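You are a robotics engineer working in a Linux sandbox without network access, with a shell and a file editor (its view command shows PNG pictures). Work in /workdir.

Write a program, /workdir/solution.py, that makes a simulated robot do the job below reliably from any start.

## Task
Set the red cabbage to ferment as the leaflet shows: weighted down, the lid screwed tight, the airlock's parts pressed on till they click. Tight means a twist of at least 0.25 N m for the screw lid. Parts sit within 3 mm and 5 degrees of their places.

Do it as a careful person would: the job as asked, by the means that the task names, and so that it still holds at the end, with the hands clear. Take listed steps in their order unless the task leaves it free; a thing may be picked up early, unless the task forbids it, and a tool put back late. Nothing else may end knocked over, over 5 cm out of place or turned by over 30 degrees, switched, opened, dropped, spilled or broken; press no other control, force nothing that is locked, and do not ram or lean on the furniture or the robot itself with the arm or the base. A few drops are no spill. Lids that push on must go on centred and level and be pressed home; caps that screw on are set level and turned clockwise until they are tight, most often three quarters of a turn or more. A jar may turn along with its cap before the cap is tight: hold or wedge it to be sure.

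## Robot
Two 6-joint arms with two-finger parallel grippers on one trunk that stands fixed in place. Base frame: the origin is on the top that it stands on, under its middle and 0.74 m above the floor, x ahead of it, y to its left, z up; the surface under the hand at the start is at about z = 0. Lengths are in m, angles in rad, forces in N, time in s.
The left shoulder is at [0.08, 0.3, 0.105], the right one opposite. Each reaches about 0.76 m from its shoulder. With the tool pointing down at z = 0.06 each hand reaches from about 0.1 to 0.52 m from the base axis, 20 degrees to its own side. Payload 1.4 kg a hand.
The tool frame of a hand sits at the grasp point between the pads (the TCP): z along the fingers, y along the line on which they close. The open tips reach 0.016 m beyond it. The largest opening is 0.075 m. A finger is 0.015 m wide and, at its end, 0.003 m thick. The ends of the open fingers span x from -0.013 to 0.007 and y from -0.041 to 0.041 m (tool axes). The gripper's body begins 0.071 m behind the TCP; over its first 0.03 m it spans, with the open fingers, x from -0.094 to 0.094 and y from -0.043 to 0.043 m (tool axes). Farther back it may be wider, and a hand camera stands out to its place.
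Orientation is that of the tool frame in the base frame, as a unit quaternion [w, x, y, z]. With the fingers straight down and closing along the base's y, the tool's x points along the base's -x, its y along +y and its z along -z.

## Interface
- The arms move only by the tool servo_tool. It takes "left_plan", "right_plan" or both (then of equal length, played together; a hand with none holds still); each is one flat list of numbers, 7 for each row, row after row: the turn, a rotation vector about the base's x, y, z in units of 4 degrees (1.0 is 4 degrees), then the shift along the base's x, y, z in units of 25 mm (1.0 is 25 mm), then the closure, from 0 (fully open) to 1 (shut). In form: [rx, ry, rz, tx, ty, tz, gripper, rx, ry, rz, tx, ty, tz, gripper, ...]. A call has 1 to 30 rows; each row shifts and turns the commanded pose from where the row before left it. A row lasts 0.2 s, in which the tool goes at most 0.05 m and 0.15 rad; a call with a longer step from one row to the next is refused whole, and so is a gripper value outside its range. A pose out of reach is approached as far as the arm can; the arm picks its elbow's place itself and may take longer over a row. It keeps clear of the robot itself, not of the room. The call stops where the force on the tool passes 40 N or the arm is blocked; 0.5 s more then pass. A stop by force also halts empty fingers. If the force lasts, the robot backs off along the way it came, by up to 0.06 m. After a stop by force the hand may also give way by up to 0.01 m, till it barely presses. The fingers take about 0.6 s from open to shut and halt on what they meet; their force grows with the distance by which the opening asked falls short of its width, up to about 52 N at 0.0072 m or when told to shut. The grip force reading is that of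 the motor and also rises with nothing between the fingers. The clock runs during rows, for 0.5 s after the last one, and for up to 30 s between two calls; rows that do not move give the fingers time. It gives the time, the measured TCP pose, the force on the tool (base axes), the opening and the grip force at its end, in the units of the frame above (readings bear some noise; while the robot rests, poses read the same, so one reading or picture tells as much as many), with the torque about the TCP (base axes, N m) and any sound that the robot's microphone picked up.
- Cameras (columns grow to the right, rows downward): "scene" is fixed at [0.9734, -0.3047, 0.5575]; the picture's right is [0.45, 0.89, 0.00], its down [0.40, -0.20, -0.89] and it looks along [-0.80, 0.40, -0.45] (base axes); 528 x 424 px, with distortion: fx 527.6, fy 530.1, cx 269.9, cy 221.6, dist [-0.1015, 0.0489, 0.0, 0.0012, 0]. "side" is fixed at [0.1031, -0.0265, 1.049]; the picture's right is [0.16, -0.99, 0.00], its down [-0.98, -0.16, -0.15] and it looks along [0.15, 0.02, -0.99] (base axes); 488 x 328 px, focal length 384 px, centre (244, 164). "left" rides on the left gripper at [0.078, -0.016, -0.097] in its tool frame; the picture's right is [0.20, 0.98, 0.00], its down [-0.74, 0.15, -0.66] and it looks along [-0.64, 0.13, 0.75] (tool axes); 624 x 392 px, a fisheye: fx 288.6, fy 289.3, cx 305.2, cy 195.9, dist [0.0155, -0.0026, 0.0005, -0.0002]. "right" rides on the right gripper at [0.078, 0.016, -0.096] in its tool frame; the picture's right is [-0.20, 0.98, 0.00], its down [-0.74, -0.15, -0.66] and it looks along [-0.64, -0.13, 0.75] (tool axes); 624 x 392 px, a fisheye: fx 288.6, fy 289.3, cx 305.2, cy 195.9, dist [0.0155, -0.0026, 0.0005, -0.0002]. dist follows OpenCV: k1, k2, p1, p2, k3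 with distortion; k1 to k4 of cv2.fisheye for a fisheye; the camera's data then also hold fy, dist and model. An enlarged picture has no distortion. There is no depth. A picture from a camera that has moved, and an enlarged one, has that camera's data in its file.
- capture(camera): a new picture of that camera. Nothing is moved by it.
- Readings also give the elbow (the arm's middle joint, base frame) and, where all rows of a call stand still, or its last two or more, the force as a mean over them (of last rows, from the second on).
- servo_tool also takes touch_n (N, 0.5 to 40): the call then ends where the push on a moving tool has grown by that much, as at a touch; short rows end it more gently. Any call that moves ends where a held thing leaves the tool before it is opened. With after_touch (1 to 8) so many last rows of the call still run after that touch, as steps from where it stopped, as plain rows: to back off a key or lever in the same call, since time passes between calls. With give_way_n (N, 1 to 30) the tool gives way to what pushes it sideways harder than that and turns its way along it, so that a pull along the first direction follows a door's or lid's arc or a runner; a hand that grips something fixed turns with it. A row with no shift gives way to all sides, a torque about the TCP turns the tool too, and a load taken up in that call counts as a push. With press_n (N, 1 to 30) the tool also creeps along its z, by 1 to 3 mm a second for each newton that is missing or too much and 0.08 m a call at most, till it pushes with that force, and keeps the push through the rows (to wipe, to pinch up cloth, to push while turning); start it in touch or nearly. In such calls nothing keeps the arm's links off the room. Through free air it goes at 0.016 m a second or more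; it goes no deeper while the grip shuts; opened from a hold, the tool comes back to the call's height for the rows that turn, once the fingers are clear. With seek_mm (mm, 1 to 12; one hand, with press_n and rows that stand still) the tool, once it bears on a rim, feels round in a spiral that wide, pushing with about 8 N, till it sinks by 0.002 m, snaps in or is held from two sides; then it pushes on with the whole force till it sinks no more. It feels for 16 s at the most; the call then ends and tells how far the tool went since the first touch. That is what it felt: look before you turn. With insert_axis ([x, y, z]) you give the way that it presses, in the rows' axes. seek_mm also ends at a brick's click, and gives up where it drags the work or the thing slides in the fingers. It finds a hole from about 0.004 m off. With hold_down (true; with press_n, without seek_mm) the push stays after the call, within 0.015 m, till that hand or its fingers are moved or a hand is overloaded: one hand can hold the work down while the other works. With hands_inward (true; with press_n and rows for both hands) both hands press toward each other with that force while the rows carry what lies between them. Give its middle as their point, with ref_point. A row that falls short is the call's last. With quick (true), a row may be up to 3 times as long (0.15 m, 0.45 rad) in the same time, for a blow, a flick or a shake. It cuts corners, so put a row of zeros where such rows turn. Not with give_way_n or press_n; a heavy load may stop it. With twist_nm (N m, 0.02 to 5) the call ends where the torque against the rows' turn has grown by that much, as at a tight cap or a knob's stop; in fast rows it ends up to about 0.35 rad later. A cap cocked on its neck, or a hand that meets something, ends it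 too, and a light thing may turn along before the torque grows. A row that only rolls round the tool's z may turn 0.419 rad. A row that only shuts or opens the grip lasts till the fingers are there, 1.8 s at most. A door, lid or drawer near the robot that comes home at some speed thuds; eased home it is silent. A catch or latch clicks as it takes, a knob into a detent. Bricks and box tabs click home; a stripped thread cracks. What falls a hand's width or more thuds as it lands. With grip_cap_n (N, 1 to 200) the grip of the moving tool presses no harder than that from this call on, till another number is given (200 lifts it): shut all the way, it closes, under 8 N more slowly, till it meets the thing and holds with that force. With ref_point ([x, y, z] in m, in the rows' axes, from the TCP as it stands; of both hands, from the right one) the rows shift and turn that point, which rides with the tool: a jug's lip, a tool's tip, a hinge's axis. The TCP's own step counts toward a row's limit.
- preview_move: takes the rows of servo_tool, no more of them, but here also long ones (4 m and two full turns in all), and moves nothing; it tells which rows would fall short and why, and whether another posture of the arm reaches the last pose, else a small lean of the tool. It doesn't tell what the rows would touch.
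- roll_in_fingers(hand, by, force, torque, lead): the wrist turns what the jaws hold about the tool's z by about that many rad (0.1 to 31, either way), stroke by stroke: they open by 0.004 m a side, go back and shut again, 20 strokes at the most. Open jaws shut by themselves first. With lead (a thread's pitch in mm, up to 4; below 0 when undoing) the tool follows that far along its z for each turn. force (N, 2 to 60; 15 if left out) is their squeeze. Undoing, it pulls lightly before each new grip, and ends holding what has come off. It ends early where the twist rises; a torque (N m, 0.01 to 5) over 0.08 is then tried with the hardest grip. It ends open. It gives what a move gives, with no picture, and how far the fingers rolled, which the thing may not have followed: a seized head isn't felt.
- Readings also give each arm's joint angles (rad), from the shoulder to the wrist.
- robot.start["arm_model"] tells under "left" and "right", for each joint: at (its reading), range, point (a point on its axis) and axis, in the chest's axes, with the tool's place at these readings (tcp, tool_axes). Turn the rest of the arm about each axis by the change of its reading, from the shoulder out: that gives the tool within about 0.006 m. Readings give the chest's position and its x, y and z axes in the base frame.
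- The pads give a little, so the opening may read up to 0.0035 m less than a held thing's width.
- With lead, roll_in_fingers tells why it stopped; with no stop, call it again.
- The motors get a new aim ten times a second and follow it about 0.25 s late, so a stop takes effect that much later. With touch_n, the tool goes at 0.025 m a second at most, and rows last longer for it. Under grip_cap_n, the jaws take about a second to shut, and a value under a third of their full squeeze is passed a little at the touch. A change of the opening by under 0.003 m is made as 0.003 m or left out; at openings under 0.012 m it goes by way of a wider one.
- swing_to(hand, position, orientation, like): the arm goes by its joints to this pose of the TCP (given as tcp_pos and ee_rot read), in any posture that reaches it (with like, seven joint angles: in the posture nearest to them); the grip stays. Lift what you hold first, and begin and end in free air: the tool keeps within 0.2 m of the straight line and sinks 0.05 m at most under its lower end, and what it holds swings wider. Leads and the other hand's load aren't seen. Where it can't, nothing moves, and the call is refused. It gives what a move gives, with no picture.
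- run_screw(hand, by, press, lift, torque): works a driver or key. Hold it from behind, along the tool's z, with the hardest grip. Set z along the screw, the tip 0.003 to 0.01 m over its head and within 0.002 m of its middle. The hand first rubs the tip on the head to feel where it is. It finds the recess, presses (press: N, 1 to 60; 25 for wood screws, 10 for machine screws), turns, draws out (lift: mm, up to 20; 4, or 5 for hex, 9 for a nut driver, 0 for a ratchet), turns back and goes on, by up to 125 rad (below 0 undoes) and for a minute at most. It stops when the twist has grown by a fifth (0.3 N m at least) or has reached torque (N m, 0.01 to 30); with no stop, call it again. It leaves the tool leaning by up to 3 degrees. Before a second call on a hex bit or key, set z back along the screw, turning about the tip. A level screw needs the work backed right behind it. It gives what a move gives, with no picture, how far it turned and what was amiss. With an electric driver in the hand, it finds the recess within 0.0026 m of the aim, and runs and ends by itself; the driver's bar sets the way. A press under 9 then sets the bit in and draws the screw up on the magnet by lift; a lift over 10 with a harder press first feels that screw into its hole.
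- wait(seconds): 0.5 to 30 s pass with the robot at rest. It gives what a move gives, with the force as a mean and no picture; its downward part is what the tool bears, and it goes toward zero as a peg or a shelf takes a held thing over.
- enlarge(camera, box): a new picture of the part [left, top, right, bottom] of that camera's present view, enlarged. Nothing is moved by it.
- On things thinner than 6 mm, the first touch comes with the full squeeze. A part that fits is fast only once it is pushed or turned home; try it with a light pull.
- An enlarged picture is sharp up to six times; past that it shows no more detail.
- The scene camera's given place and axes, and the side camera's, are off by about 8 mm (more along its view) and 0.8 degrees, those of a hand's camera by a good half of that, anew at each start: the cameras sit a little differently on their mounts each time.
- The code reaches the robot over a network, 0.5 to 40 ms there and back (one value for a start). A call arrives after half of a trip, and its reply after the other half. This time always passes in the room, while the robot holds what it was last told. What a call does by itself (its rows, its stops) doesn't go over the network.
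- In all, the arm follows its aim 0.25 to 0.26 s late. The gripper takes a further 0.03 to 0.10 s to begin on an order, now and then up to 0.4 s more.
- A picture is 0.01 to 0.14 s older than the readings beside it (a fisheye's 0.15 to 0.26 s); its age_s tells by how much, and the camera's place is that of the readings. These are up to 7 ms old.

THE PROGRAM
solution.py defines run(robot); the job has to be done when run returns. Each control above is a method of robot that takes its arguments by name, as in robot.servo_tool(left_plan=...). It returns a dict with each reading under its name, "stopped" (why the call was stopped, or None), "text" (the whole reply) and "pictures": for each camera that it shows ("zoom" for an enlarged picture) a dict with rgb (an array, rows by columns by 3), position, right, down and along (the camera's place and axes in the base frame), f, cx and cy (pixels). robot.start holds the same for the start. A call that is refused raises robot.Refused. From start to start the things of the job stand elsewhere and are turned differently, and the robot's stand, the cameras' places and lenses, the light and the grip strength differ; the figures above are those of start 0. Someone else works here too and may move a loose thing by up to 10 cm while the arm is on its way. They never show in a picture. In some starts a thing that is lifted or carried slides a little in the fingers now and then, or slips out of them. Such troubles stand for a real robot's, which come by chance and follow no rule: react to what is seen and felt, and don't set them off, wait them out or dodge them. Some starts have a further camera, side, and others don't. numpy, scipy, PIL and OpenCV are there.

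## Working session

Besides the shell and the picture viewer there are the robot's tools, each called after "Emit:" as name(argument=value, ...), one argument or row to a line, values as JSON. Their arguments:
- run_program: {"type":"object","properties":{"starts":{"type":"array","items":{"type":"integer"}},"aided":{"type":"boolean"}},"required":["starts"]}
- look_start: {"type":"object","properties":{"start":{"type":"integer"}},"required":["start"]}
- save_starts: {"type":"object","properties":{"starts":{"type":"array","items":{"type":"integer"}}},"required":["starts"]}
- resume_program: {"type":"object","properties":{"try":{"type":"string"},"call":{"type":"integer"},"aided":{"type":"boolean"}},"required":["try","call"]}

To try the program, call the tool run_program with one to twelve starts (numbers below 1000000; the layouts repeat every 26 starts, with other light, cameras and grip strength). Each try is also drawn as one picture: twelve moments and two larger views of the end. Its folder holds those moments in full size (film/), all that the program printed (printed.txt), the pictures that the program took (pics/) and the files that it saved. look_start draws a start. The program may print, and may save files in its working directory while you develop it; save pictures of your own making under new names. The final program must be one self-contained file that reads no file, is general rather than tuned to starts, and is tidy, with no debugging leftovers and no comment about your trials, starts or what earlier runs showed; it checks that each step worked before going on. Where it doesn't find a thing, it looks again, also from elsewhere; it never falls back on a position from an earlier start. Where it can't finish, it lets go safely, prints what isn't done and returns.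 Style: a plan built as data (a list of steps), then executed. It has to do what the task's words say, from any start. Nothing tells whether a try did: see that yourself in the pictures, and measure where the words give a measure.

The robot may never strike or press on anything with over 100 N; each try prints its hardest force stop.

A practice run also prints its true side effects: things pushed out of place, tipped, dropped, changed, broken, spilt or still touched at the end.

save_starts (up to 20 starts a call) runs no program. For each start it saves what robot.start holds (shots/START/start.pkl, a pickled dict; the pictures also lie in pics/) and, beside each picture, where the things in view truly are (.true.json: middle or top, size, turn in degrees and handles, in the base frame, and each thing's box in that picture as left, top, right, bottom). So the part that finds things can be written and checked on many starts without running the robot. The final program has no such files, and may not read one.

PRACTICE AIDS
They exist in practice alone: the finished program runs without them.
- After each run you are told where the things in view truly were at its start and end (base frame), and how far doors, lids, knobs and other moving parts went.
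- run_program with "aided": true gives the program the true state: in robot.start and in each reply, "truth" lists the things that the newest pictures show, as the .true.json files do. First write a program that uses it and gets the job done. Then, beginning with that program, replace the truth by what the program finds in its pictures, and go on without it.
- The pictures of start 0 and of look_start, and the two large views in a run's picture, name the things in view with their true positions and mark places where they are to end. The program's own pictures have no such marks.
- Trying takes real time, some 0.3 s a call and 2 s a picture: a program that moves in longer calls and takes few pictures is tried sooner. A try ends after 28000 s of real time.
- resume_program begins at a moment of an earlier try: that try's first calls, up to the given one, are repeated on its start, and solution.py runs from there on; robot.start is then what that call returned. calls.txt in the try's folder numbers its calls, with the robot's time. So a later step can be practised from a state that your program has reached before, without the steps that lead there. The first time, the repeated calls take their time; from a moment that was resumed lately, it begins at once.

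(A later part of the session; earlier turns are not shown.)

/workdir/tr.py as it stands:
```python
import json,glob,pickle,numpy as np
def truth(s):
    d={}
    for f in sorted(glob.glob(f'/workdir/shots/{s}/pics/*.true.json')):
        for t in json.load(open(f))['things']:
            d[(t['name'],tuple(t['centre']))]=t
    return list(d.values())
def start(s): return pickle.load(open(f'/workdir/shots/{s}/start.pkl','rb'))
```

View /workdir/pics/m.png

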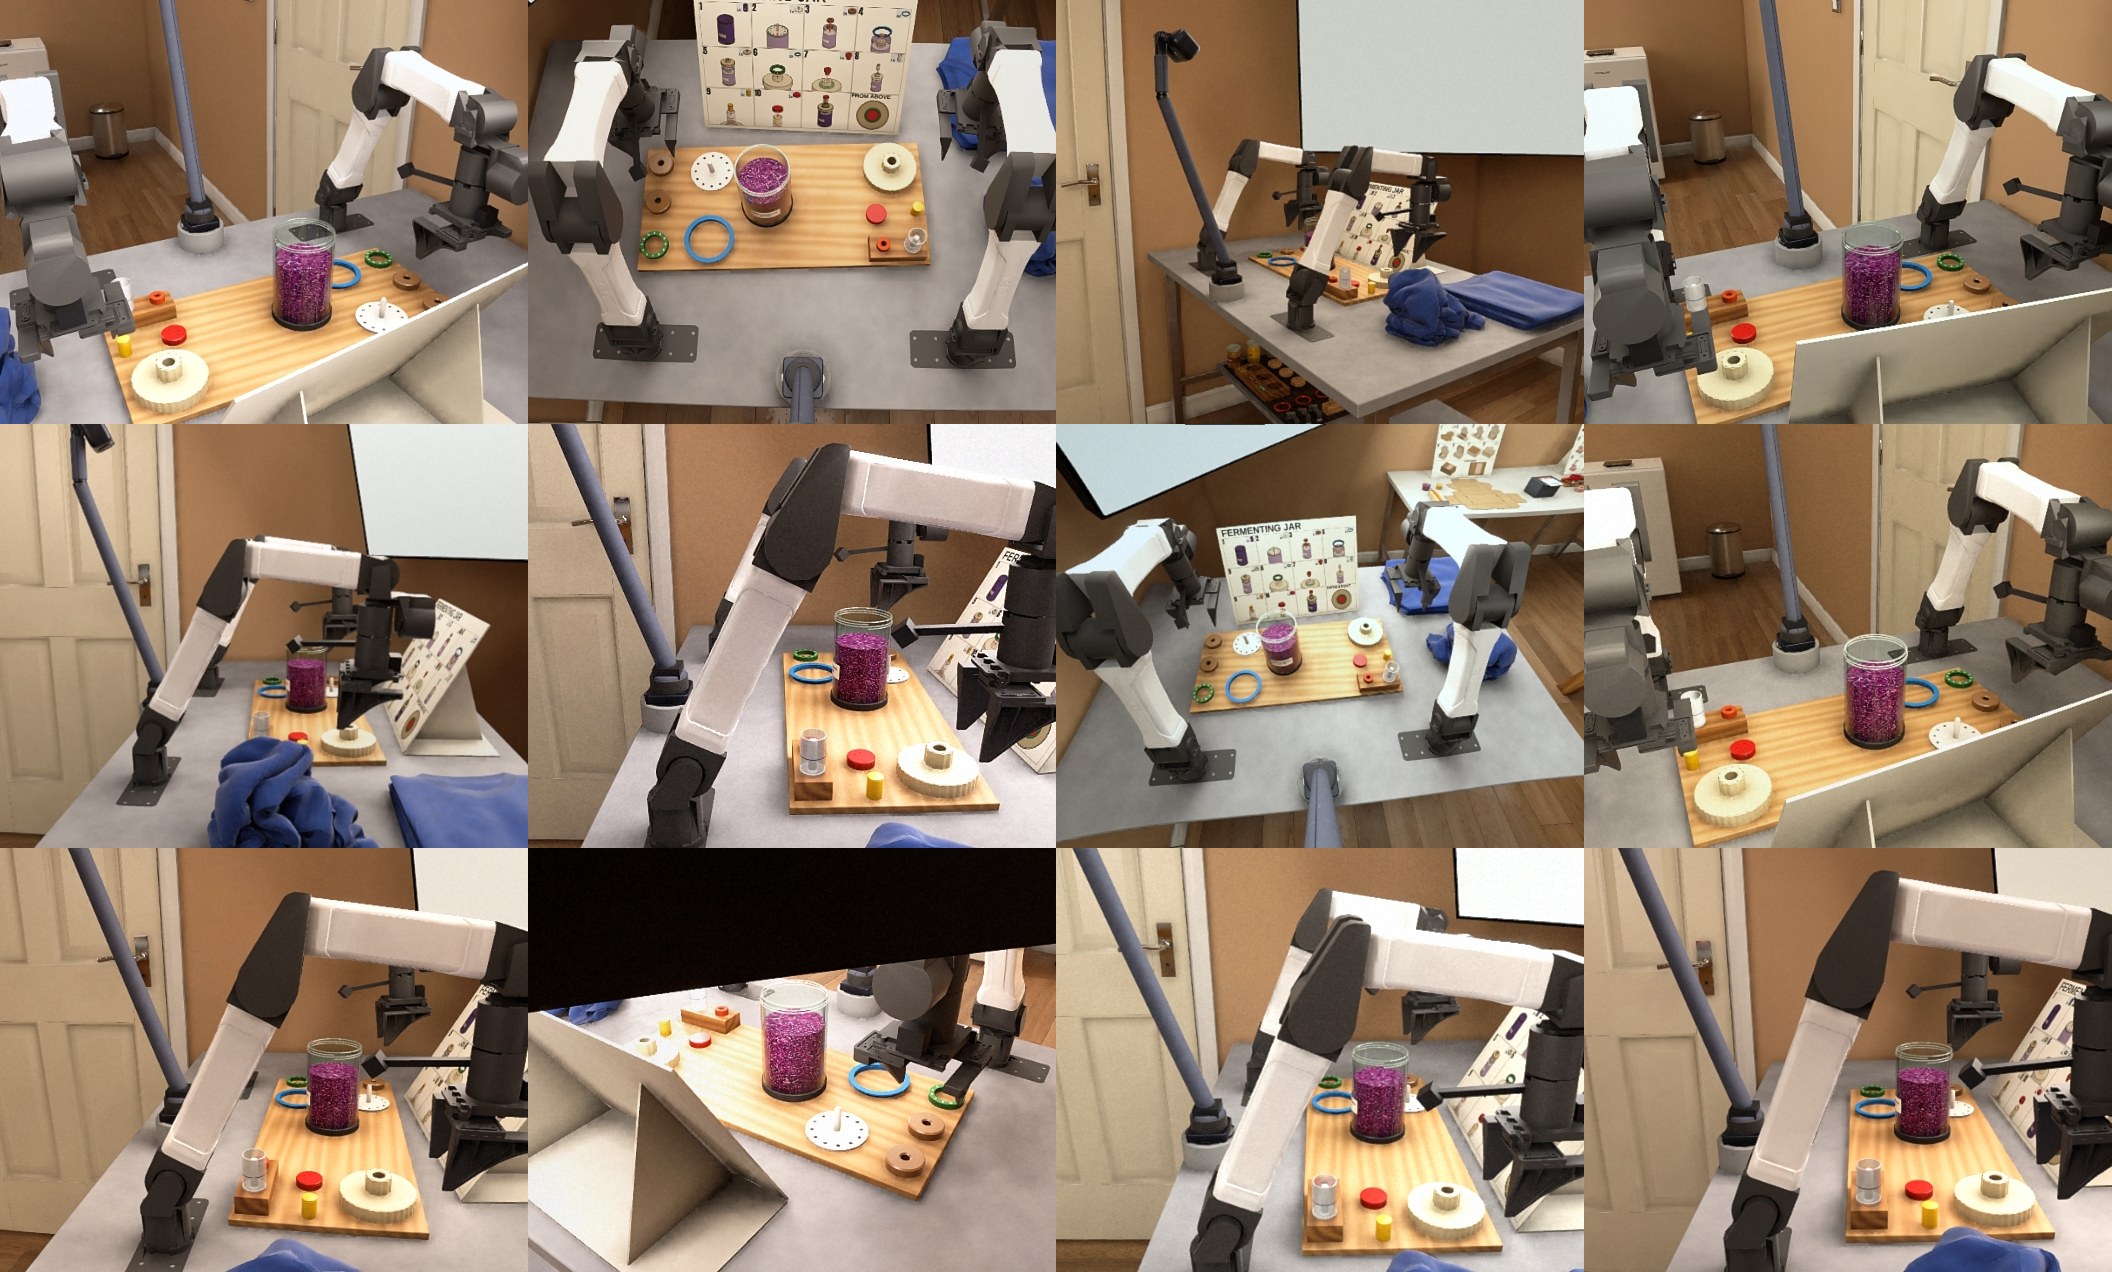

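```bash
cd /workdir; cat > solution.py <<'E'
import numpy as np, cv2
def proj(p,X):
    d=np.array(X)-p['position']; z=d@p['along']
    x,y=d@p['right']/z,d@p['down']/z
    if 'dist' in p and p.get('model')=='radial':
        r2=x*x+y*y;k=1+p['dist'][0]*r2+p['dist'][1]*r2*r2; x*=k;y*=k
    return p['cx']+p['f']*x,p['cy']+p.get('fy',p['f'])*y,p['f']/z
def run(robot):
    p=robot.start['pictures']['scene']
    if p['position'][2]>0.9:
        for i,b in enumerate([[160,0,390,140]]+[[160+56*c,0+44*r,160+56*c+66,44*r+52] for r in range(3) for c in range(4)]):
            r=robot.enlarge(camera='scene',box=b)
            cv2.imwrite(f'leaf{i}.png',r['pictures']['zoom']['rgb'][:,:,::-1])
        print({k:v for k,v in r['pictures']['zoom'].items() if k!='rgb'},r['pictures']['zoom']['rgb'].shape, r['text'])
    for i,t in enumerate(robot.start['truth']):
        if 'shirt' in t['name'] or 'board' in t['name'] or 'leaflet' in t['name']: continue
        u,v,s=proj(p,t['centre']); h=max(s*max(t['size'])*0.75,30)
        try:
            r=robot.enlarge(camera='scene',box=[int(u-h),int(v-h),int(u+h),int(v+h)])
            cv2.imwrite(f"part_{t['name'].replace(' ','_')}{i}.png",r['pictures']['zoom']['rgb'][:,:,::-1])
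        except robot.Refused as e: print(e)
E
```

```text
(no output)
```

Emit:
run_program(
  starts=[1,5],
  aided=true,
)

```text
start 1: the program ran to its end; ended at 1 s after 25 calls; force stops 0; side effects: none; picture: runs/003_start1/film.png
truly, at the start (base frame, m): red cabbage jar middle [0.343, 0.079, 0.092], turned -87.0 degrees; press plate middle [0.413, 0.198, 0.034], turned -87.0 degrees; stoneware weight middle [0.425, 0.306, 0.02], turned -87.0 degrees; stoneware weight middle [0.34, 0.302, 0.02], turned -87.0 degrees; silicone gasket middle [0.263, 0.191, 0.017], turned -87.0 degrees; month ring middle [0.248, 0.3, 0.017], turned -87.0 degrees; airlock float middle [0.332, -0.221, 0.028], turned -87.0 degrees; screw lid middle [0.424, -0.171, 0.034], turned -87.0 degrees; rubber bung middle [0.249, -0.149, 0.039], turned -87.0 degrees; airlock cup middle [0.252, -0.206, 0.056], turned -87.0 degrees; airlock cap middle [0.323, -0.141, 0.018], turned -87.0 degrees; airlock block middle [0.251, -0.179, 0.026], turned -87.0 degrees; blue t-shirt middle [0.299, -0.478, 0.044], its own corners (two of the hem, then the upper outer ends) [[0.308, -0.572, 0.003], [0.281, -0.468, 0.002], [0.428, -0.559, 0.012], [0.24, -0.547, 0.001]], the middle of its top edge [0.332, -0.368, 0.005], 12% lying open; beech work board middle [0.345, 0.047, 0.006], turned -87.0 degrees; folded blue t-shirt middle [0.617, -0.461, 0.009], turned -1.0 degrees; folded blue t-shirt middle [0.622, -0.478, 0.029], turned 1.0 degrees
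truly, at the end (base frame, m): red cabbage jar middle [0.343, 0.079, 0.092], turned -87.0 degrees; press plate middle [0.413, 0.198, 0.034], turned -87.0 degrees; stoneware weight middle [0.425, 0.306, 0.02], turned -87.0 degrees; stoneware weight middle [0.34, 0.302, 0.02], turned -87.0 degrees; silicone gasket middle [0.263, 0.191, 0.017], turned -87.0 degrees; month ring middle [0.248, 0.3, 0.017], turned -87.0 degrees; airlock float middle [0.332, -0.221, 0.028], turned -87.0 degrees; screw lid middle [0.424, -0.171, 0.034], turned -87.0 degrees; rubber bung middle [0.249, -0.149, 0.039], turned -87.0 degrees; airlock cup middle [0.252, -0.206, 0.056], turned -87.0 degrees; airlock cap middle [0.323, -0.141, 0.018], turned -87.0 degrees; airlock block middle [0.251, -0.179, 0.026], turned -87.0 degrees; blue t-shirt middle [0.299, -0.478, 0.044], its own corners (two of the hem, then the upper outer ends) [[0.308, -0.572, 0.003], [0.281, -0.468, 0.002], [0.428, -0.559, 0.012], [0.24, -0.547, 0.001]], the middle of its top edge [0.332, -0.368, 0.005], 12% lying open; beech work board middle [0.345, 0.047, 0.006], turned -87.0 degrees; folded blue t-shirt middle [0.617, -0.461, 0.009], turned -1.0 degrees; folded blue t-shirt middle [0.622, -0.478, 0.029], turned 1.0 degrees
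{'position': array([-7.1700e-02,  1.0000e-03,  1.0089e+00]), 'right': array([ 0.0164, -0.9999,  0.    ]), 'down': array([-0.9318, -0.0153, -0.3627]), 'along': array([ 0.3626,  0.0059, -0.9319]), 'f': 4150.2, 'cx': -458.7, 'cy': 1061.4, 'age_s': 0.115} (425, 528, 3) 7.87 times; it has an f, cx and cy of its own

start 5: the program ran to its end; ended at 0 s after 12 calls; force stops 0; side effects: none; picture: runs/003_start5/film.png
truly, at the start (base frame, m): red cabbage jar middle [0.329, 0.058, 0.092], turned -90.0 degrees; press plate middle [0.404, 0.173, 0.034], turned -90.0 degrees; stoneware weight middle [0.422, 0.281, 0.02], turned -90.0 degrees; stoneware weight middle [0.337, 0.281, 0.02], turned -90.0 degrees; silicone gasket middle [0.254, 0.173, 0.017], turned -90.0 degrees; month ring middle [0.245, 0.283, 0.017], turned -90.0 degrees; airlock float middle [0.302, -0.242, 0.028], turned -90.0 degrees; screw lid middle [0.397, -0.196, 0.034], turned -90.0 degrees; rubber bung middle [0.224, -0.166, 0.039], turned -90.0 degrees; airlock cup middle [0.223, -0.223, 0.056], turned -90.0 degrees; airlock cap middle [0.298, -0.161, 0.018], turned -90.0 degrees; airlock block middle [0.223, -0.196, 0.026], turned -90.0 degrees; blue t-shirt middle [0.299, -0.528, 0.044], its own corners (two of the hem, then the upper outer ends) [[0.308, -0.622, 0.003], [0.281, -0.518, 0.002], [0.428, -0.609, 0.012], [0.24, -0.597, 0.001]], the middle of its top edge [0.332, -0.418, 0.005], 12% lying open; beech work board middle [0.328, 0.026, 0.006], turned -90.0 degrees; folded blue t-shirt middle [0.617, -0.511, 0.009], turned -1.0 degrees; folded blue t-shirt middle [0.622, -0.528, 0.029], turned 1.0 degrees
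truly, at the end (base frame, m): red cabbage jar middle [0.329, 0.058, 0.092], turned -90.0 degrees; press plate middle [0.404, 0.173, 0.034], turned -90.0 degrees; stoneware weight middle [0.422, 0.281, 0.02], turned -90.0 degrees; stoneware weight middle [0.337, 0.281, 0.02], turned -90.0 degrees; silicone gasket middle [0.254, 0.173, 0.017], turned -90.0 degrees; month ring middle [0.245, 0.283, 0.017], turned -90.0 degrees; airlock float middle [0.302, -0.242, 0.028], turned -90.0 degrees; screw lid middle [0.397, -0.196, 0.034], turned -90.0 degrees; rubber bung middle [0.224, -0.166, 0.039], turned -90.0 degrees; airlock cup middle [0.223, -0.223, 0.056], turned -90.0 degrees; airlock cap middle [0.298, -0.161, 0.018], turned -90.0 degrees; airlock block middle [0.223, -0.196, 0.026], turned -90.0 degrees; blue t-shirt middle [0.299, -0.528, 0.044], its own corners (two of the hem, then the upper outer ends) [[0.308, -0.622, 0.003], [0.281, -0.518, 0.002], [0.428, -0.609, 0.012], [0.24, -0.597, 0.001]], the middle of its top edge [0.332, -0.418, 0.005], 12% lying open; beech work board middle [0.328, 0.026, 0.006], turned -90.0 degrees; folded blue t-shirt middle [0.617, -0.511, 0.009], turned -1.0 degrees; folded blue t-shirt middle [0.622, -0.528, 0.029], turned 1.0 degrees
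```

```bash
cd /workdir; ls runs/003_start1 runs/003_start5; python3 -c "
import cv2,numpy as np,glob
ims=[cv2.resize(cv2.imread(f'runs/003_start1/leaf{i}.png'),(528,424)) for i in range(1,13)]
cv2.imwrite('pics/m.png',np.vstack([np.hstack(ims[i*4:i*4+4]) for i in range(3)]))
for s in (1,5):
  ims=[cv2.resize(cv2.imread(f),(480,480)) for f in sorted(glob.glob(f'runs/003_start{s}/part*'))]
  cv2.imwrite(f'pics/m{s}.png',np.vstack([np.hstack(ims[i*4:i*4+4]) for i in range(3)]))
"
```

```text
runs/003_start1:
calls.txt
film
film.png
leaf0.png
leaf1.png
leaf10.png
leaf11.png
leaf12.png
leaf2.png
leaf3.png
leaf4.png
leaf5.png
leaf6.png
leaf7.png
leaf8.png
leaf9.png
part_airlock_block11.png
part_airlock_cap10.png
part_airlock_cup9.png
part_airlock_float6.png
part_month_ring5.png
part_press_plate1.png
part_red_cabbage_jar0.png
part_rubber_bung8.png
part_screw_lid7.png
part_silicone_gasket4.png
part_stoneware_weight2.png
part_stoneware_weight3.png
pics
printed.txt
solution.py

runs/003_start5:
calls.txt
film
film.png
part_airlock_block11.png
part_airlock_cap10.png
part_airlock_cup9.png
part_airlock_float6.png
part_month_ring5.png
part_press_plate1.png
part_red_cabbage_jar0.png
part_rubber_bung8.png
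part_screw_lid7.png
part_silicone_gasket4.png
part_stoneware_weight2.png
part_stoneware_weight3.png
pics
printed.txt
solution.py
```

View /workdir/pics/m.png

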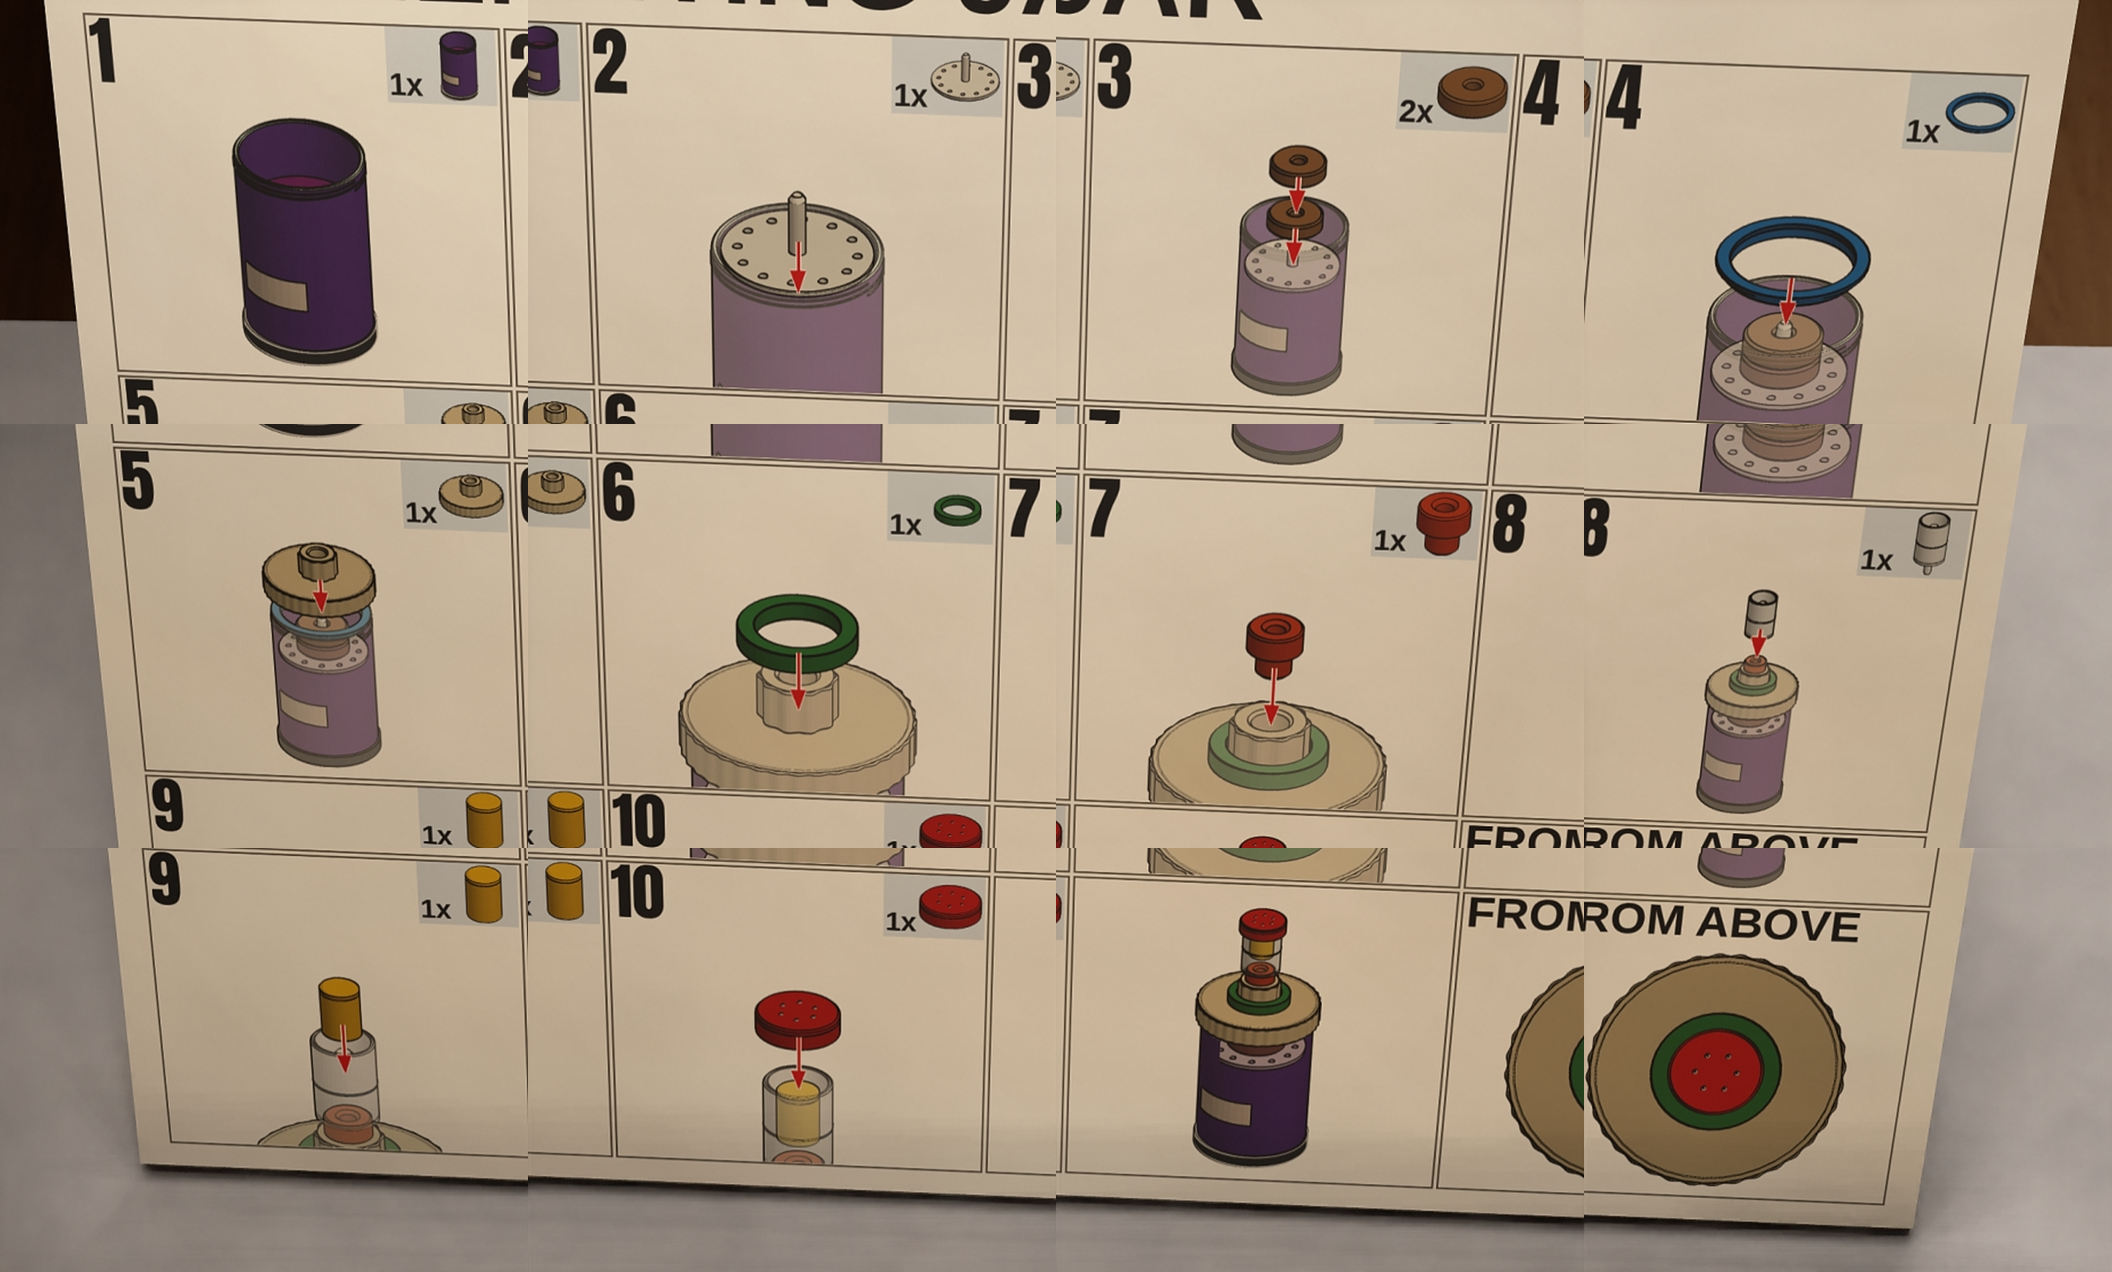

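View /workdir/pics/m1.png

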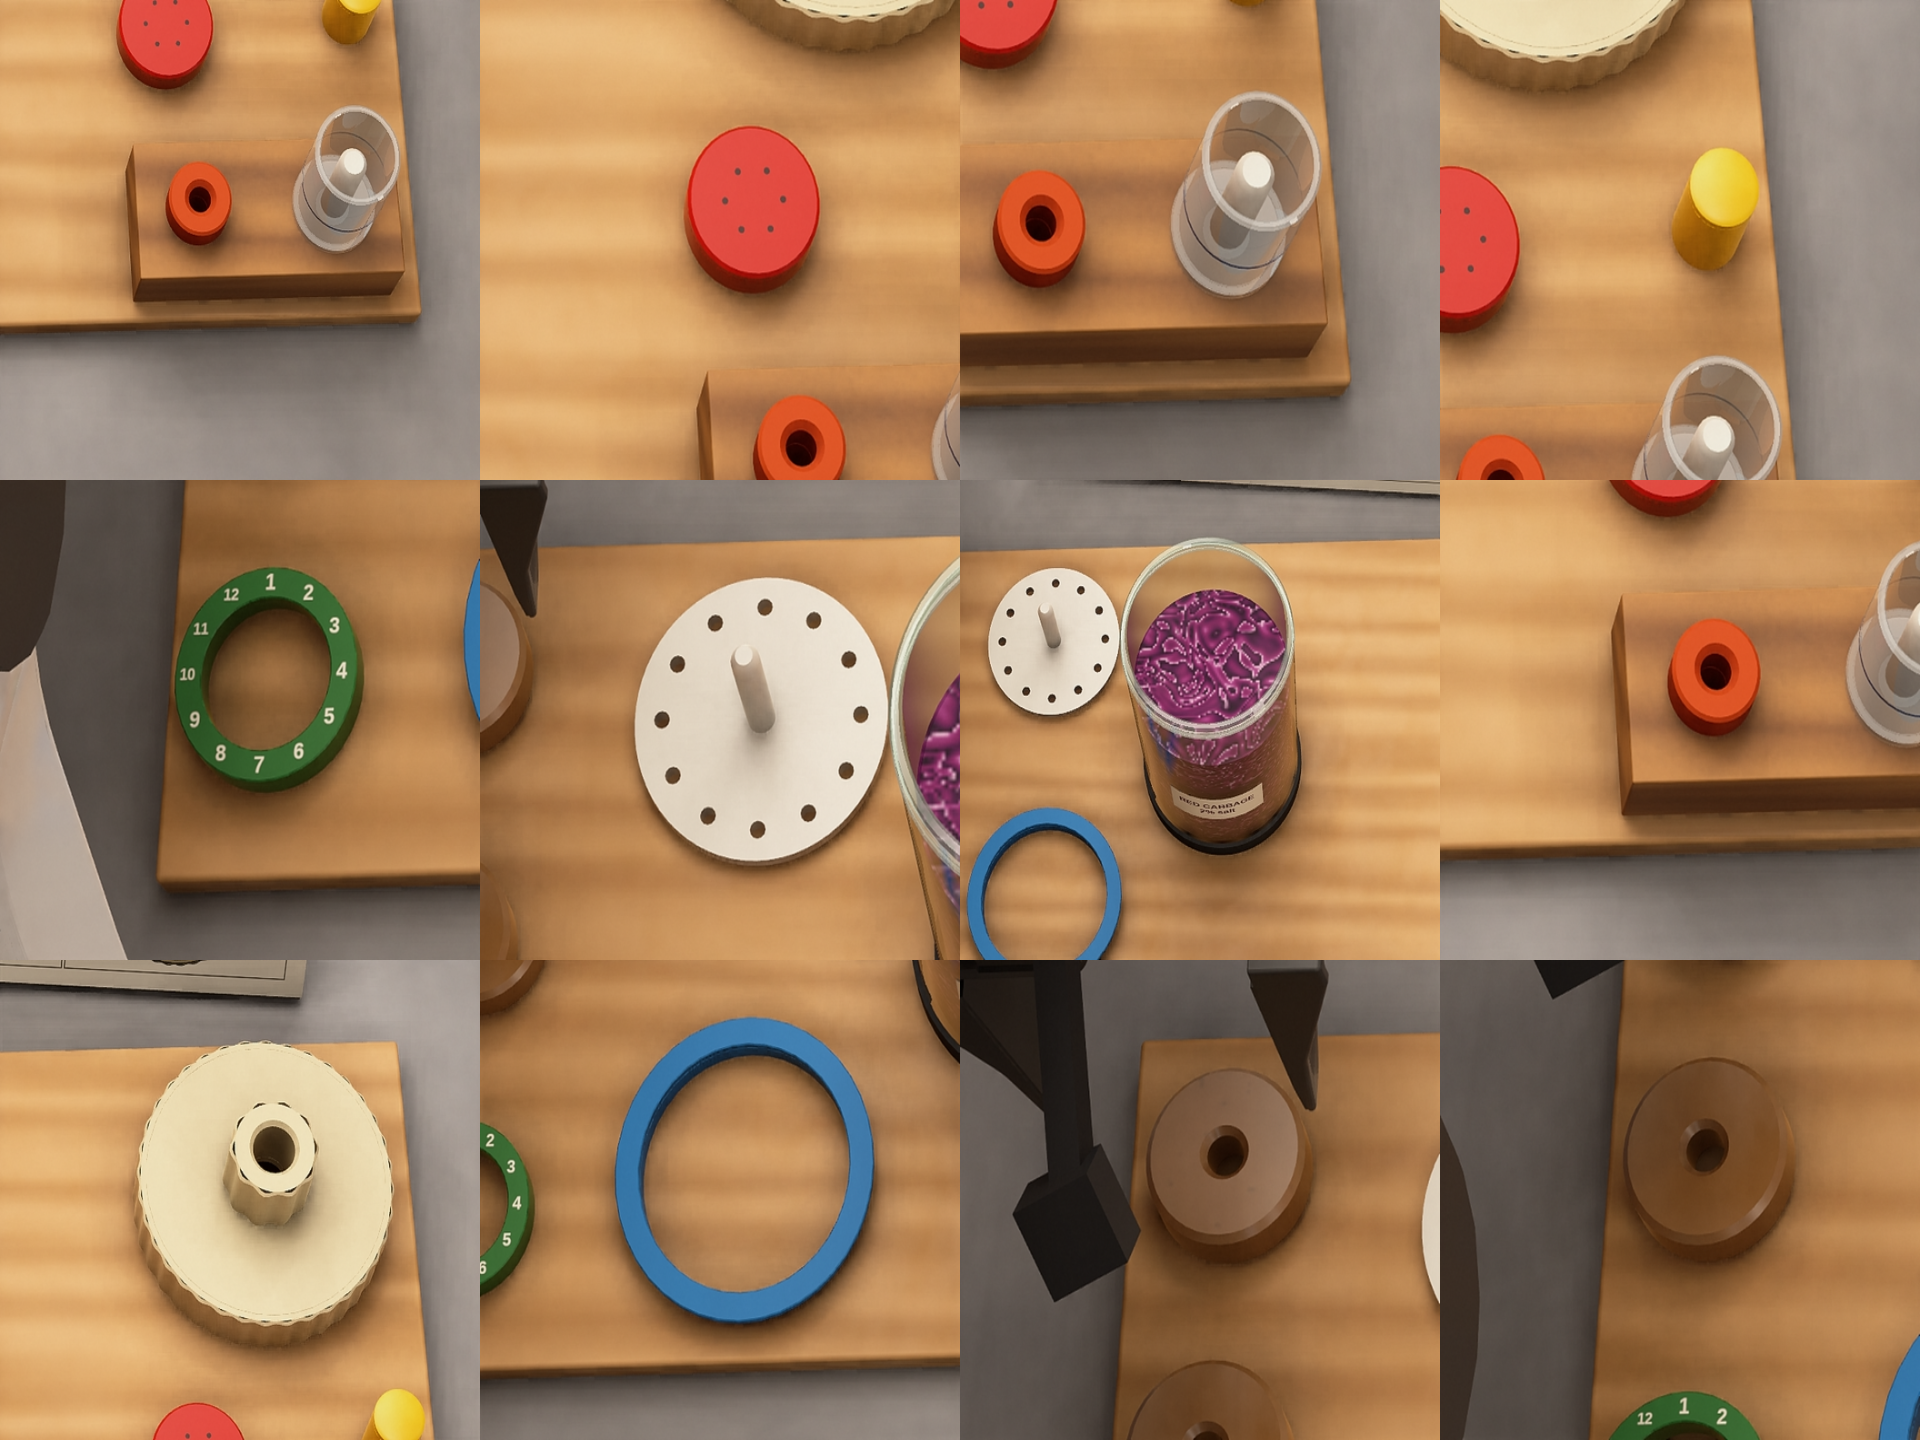

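View /workdir/pics/m5.png

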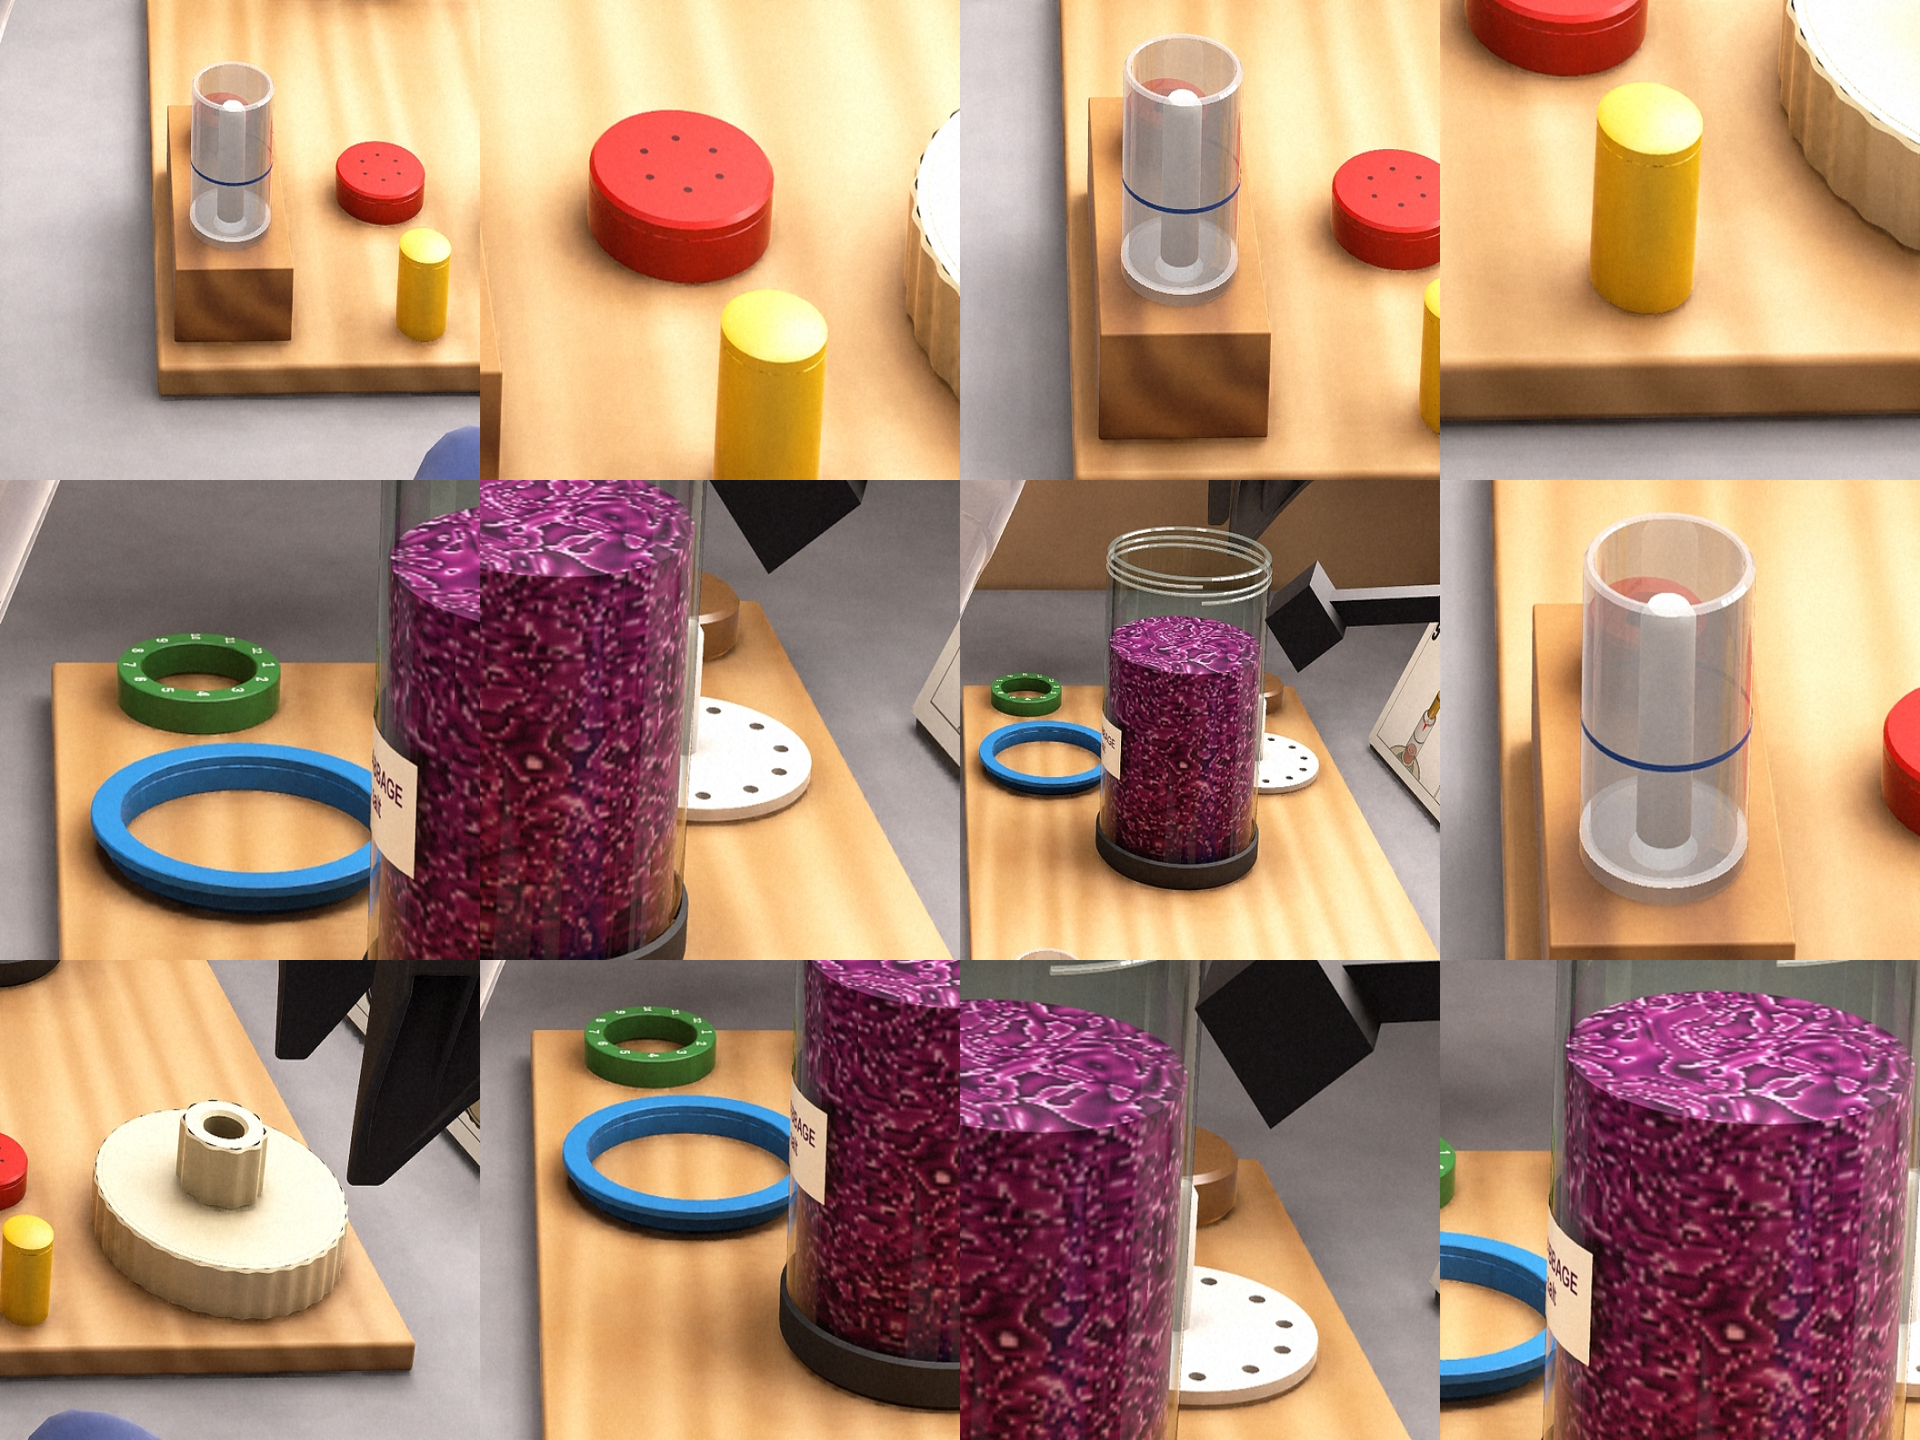

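```bash
cd /workdir; cat > kin.py <<'E'
import numpy as np
from scipy.spatial.transform import Rotation as Rot
from scipy.optimize import least_squares
def rv(v): return Rot.from_rotvec(v).as_matrix()
class Kin:
    def __init__(s,m,chest=(0,0,0.105)):
        k=[0,1,3,4,5,6]
        s.at=np.array(m['at'])[k]; s.rng=np.array(m['range'])[k]; s.pt=np.array(m['point'])[k]+chest
        s.ax=np.array(m['axis'])[k]; s.ax/=np.linalg.norm(s.ax,axis=1)[:,None]
        s.tcp=np.array(m['tcp'])+chest; s.R=Rot.from_matrix(np.array(m['tool_axes']).T).as_matrix()
    def fk(s,q,full=False):
        R=np.eye(3);t=np.zeros(3);P=[];A=[]
        for i in range(6):
            P.append(R@s.pt[i]+t);A.append(R@s.ax[i])
            r=rv(s.ax[i]*(q[i]-s.at[i])); t=t+R@(s.pt[i]-r@s.pt[i]); R=R@r
        if full: return R@s.tcp+t,R@s.R,np.array(P),np.array(A)
        return R@s.tcp+t,R@s.R
    def ik(s,p,R,q0=None,lim=False):
        f=lambda q:(lambda a:np.r_[a[0]-p,0.2*Rot.from_matrix(a[1]@R.T).as_rotvec()])(s.fk(q))
        r=least_squares(f,s.at if q0 is None else q0)
        return r.x,np.linalg.norm(r.fun)
def tool(az,tilt):
    return rv([0,0,az])@rv([0,-tilt,0])@np.diag([-1.,1,-1])
E
python3 -c "
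from tr import *;from kin import *
np.set_printoptions(precision=2,suppress=True,linewidth=200)
K=Kin(start(0)['arm_model']['right'])
for z in (0.03,0.1,0.17,0.2,0.23,0.26,0.29,0.32):
  o=[]
  for r in (0.12,0.16,0.2,0.26,0.32,0.36,0.40,0.44,0.48,0.52,0.56):
    ok=[]
    for t in range(-40,91,5):
      q,e=K.ik(np.array([0.06+r,-0.3,z]),tool(0,np.radians(t)))
      if e<1e-4 and (q>K.rng[:,0]+0.03).all() and (q<K.rng[:,1]-0.03).all(): ok.append(t)
    o.append('%.2f:%d..%d'%(r,ok[0],ok[-1]) if ok else '-')
  print(z,o)
for s in range(0,40,3): S=start(s);print(s,S['left_tcp_pos'],S['right_tcp_pos'],S['chest position'],S['arm_model']['left']['point'][0],S['pictures']['side']['position'],S['pictures']['left']['f'],S['pictures']['left']['rgb'].shape,S['pictures']['left'].get('model'),S['pictures']['left']['position'])
"
cat > solution.py <<'E'
import numpy as np, cv2, time, os
def proj(p,X):
    d=np.array(X)-p['position']; z=d@p['along']
    x,y=d@p['right']/z,d@p['down']/z
    return p['cx']+p['f']*x,p['cy']+p.get('fy',p['f'])*y,p['f']/z
def run(robot):
    print([m for m in dir(robot) if not m.startswith('_')])
    t=time.time()
    r=robot.servo_tool(right_plan=[0,0,0,-0.4,0.4,0.2,0]*8+[0,0,0,0,0,0,0]*2)
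    print(time.time()-t,r['text'],list(r['pictures']),[k for k in r if k not in robot.start])
    p=robot.start['pictures']['scene']
    u,v,s=proj(p,np.array(r['right_tcp_pos'])+[0,0,0.08]);h=s*0.17
    t=time.time()
    r=robot.enlarge(camera='scene',box=[int(u-h),int(v-h*.8),int(u+h),int(v+h*.8)])
    cv2.imwrite('g1.png',r['pictures']['zoom']['rgb'][:,:,::-1])
    print(time.time()-t,r['text'],list(r))
    r=robot.servo_tool(right_plan=[0,0,1.5,0,0,0,0]*15)
    r=robot.enlarge(camera='scene',box=[int(u-h),int(v-h*.8),int(u+h),int(v+h*.8)])
    cv2.imwrite('g2.png',r['pictures']['zoom']['rgb'][:,:,::-1])
    t=time.time()
    r=robot.capture(camera='right')
    print(time.time()-t,r['text'],list(r))
    cv2.imwrite('g3.png',r['pictures']['right']['rgb'][:,:,::-1])
    print({k:v for k,v in r['pictures']['right'].items() if k!='rgb'})
    for i,b in enumerate([[0,0,624,392],[200,90,420,230],[400,0,624,140]]):
        r=robot.enlarge(camera='right',box=b)
        print({k:v for k,v in r['pictures']['zoom'].items() if k!='rgb'},r['pictures']['zoom']['rgb'].shape, r['text'])
        cv2.imwrite(f'g{4+i}.png',r['pictures']['zoom']['rgb'][:,:,::-1])
E
```

```text
0.03 ['0.12:-40..40', '0.16:-40..50', '0.20:-40..55', '0.26:-30..60', '0.32:-20..70', '0.36:-15..80', '0.40:-10..80', '0.44:0..85', '0.48:5..85', '0.52:15..90', '0.56:25..90']
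0.1 ['0.12:-25..50', '0.16:-25..60', '0.20:-20..70', '0.26:-15..75', '0.32:-10..80', '0.36:-5..90', '0.40:0..90', '0.44:5..90', '0.48:15..90', '0.52:20..90', '0.56:30..90']
0.17 ['0.12:10..60', '0.16:5..70', '0.20:0..80', '0.26:0..90', '0.32:5..90', '0.36:10..90', '0.40:15..90', '0.44:20..90', '0.48:25..90', '0.52:30..90', '0.56:40..90']
0.2 ['0.12:20..70', '0.16:15..75', '0.20:10..85', '0.26:10..90', '0.32:10..90', '0.36:15..90', '0.40:20..90', '0.44:25..90', '0.48:30..90', '0.52:35..90', '0.56:45..90']
0.23 ['0.12:30..75', '0.16:25..80', '0.20:20..90', '0.26:15..90', '0.32:20..90', '0.36:20..90', '0.40:25..90', '0.44:30..90', '0.48:35..90', '0.52:40..90', '0.56:50..90']
0.26 ['0.12:40..80', '0.16:30..85', '0.20:25..90', '0.26:25..90', '0.32:25..90', '0.36:25..90', '0.40:30..90', '0.44:35..90', '0.48:40..90', '0.52:45..90', '0.56:50..90']
0.29 ['0.12:45..85', '0.16:40..90', '0.20:35..90', '0.26:30..90', '0.32:30..90', '0.36:30..90', '0.40:35..90', '0.44:40..90', '0.48:45..90', '0.52:50..90', '0.56:55..90']
0.32 ['0.12:50..90', '0.16:45..90', '0.20:40..90', '0.26:35..90', '0.32:35..90', '0.36:40..90', '0.40:40..90', '0.44:45..90', '0.48:50..90', '0.52:55..90', '0.56:60..90']
0 [0.3991, 0.2968, 0.1209] [0.3991, -0.2969, 0.1308] [-0.0001, -0.0001, 0.105] [0.06, 0.3, -0.0409] [ 0.1  -0.03  1.05] 288.6 (392, 624, 3) fisheye [0.32 0.28 0.22]
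3 [0.3992, 0.2964, 0.1304] [0.3999, -0.2971, 0.1308] [-0.0, 0.0, 0.1049] [0.06, 0.3, -0.0409] [ 0.01 -0.07  1.03] 288.6 (392, 624, 3) fisheye [0.32 0.28 0.23]
6 [0.3996, 0.2961, 0.1314] [0.3999, -0.2968, 0.1306] [-0.0001, 0.0, 0.105] [0.06, 0.3, -0.0409] [ 0.3  -0.05  1.07] 288.6 (392, 624, 3) fisheye [0.32 0.28 0.23]
9 [0.3988, 0.2965, 0.1306] [0.3991, -0.2962, 0.1306] [-0.0002, -0.0001, 0.105] [0.06, 0.3, -0.0409] [-0.1  -0.08  1.35] 288.6 (392, 624, 3) fisheye [0.32 0.28 0.23]
12 [0.3993, 0.2965, 0.1207] [0.3996, -0.2966, 0.1306] [-0.0, 0.0, 0.1047] [0.06, 0.3, -0.0409] [0.06 0.04 1.04] 288.6 (392, 624, 3) fisheye [0.32 0.28 0.22]
15 [0.4, 0.2964, 0.1158] [0.3993, -0.297, 0.1306] [-0.0, 0.0001, 0.1051] [0.06, 0.3, -0.0409] [0.01 0.06 1.03] 288.6 (392, 624, 3) fisheye [0.32 0.28 0.21]
18 [0.3991, 0.2968, 0.1296] [0.3996, -0.2976, 0.131] [0.0001, -0.0001, 0.1049] [0.06, 0.3, -0.0409] [-0.04  0.11  1.01] 288.6 (392, 624, 3) fisheye [0.32 0.28 0.23]
21 [0.3992, 0.2968, 0.1224] [0.3995, -0.2971, 0.1307] [0.0001, -0.0001, 0.1049] [0.06, 0.3, -0.0409] [ 0.08 -0.07  1.04] 288.6 (392, 624, 3) fisheye [0.32 0.28 0.22]
24 [0.3995, 0.2965, 0.1306] [0.3997, -0.297, 0.1308] [0.0001, -0.0002, 0.1049] [0.06, 0.3, -0.0409] [ 0.09 -0.12  1.04] 288.6 (392, 624, 3) fisheye [0.32 0.28 0.23]
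27 [0.399, 0.2967, 0.1236] [0.3994, -0.2968, 0.1306] [-0.0, -0.0001, 0.1049] [0.06, 0.3, -0.0409] [-0.02 -0.17  1.01] 288.6 (392, 624, 3) fisheye [0.32 0.28 0.22]
30 [0.3994, 0.2965, 0.1292] [0.4, -0.2971, 0.1307] [0.0, -0.0001, 0.1048] [0.06, 0.3, -0.0409] [ 0.11 -0.03  1.06] 288.6 (392, 624, 3) fisheye [0.32 0.28 0.23]
33 [0.3993, 0.2961, 0.1302] [0.3994, -0.297, 0.1307] [-0.0001, -0.0001, 0.105] [0.06, 0.3, -0.0409] [0.1  0.06 1.04] 288.6 (392, 624, 3) fisheye [0.32 0.28 0.23]
36 [0.3995, 0.2964, 0.1303] [0.3995, -0.2967, 0.1307] [0.0001, 0.0, 0.105] [0.06, 0.3, -0.0409] [-0.02  0.05  1.05] 288.6 (392, 624, 3) fisheye [0.32 0.28 0.23]
39 [0.3998, 0.2959, 0.13] [0.3993, -0.2973, 0.1306] [0.0001, 0.0, 0.105] [0.06, 0.3, -0.0409] [0.11 0.06 1.05] 288.6 (392, 624, 3) fisheye [0.32 0.28 0.23]
```

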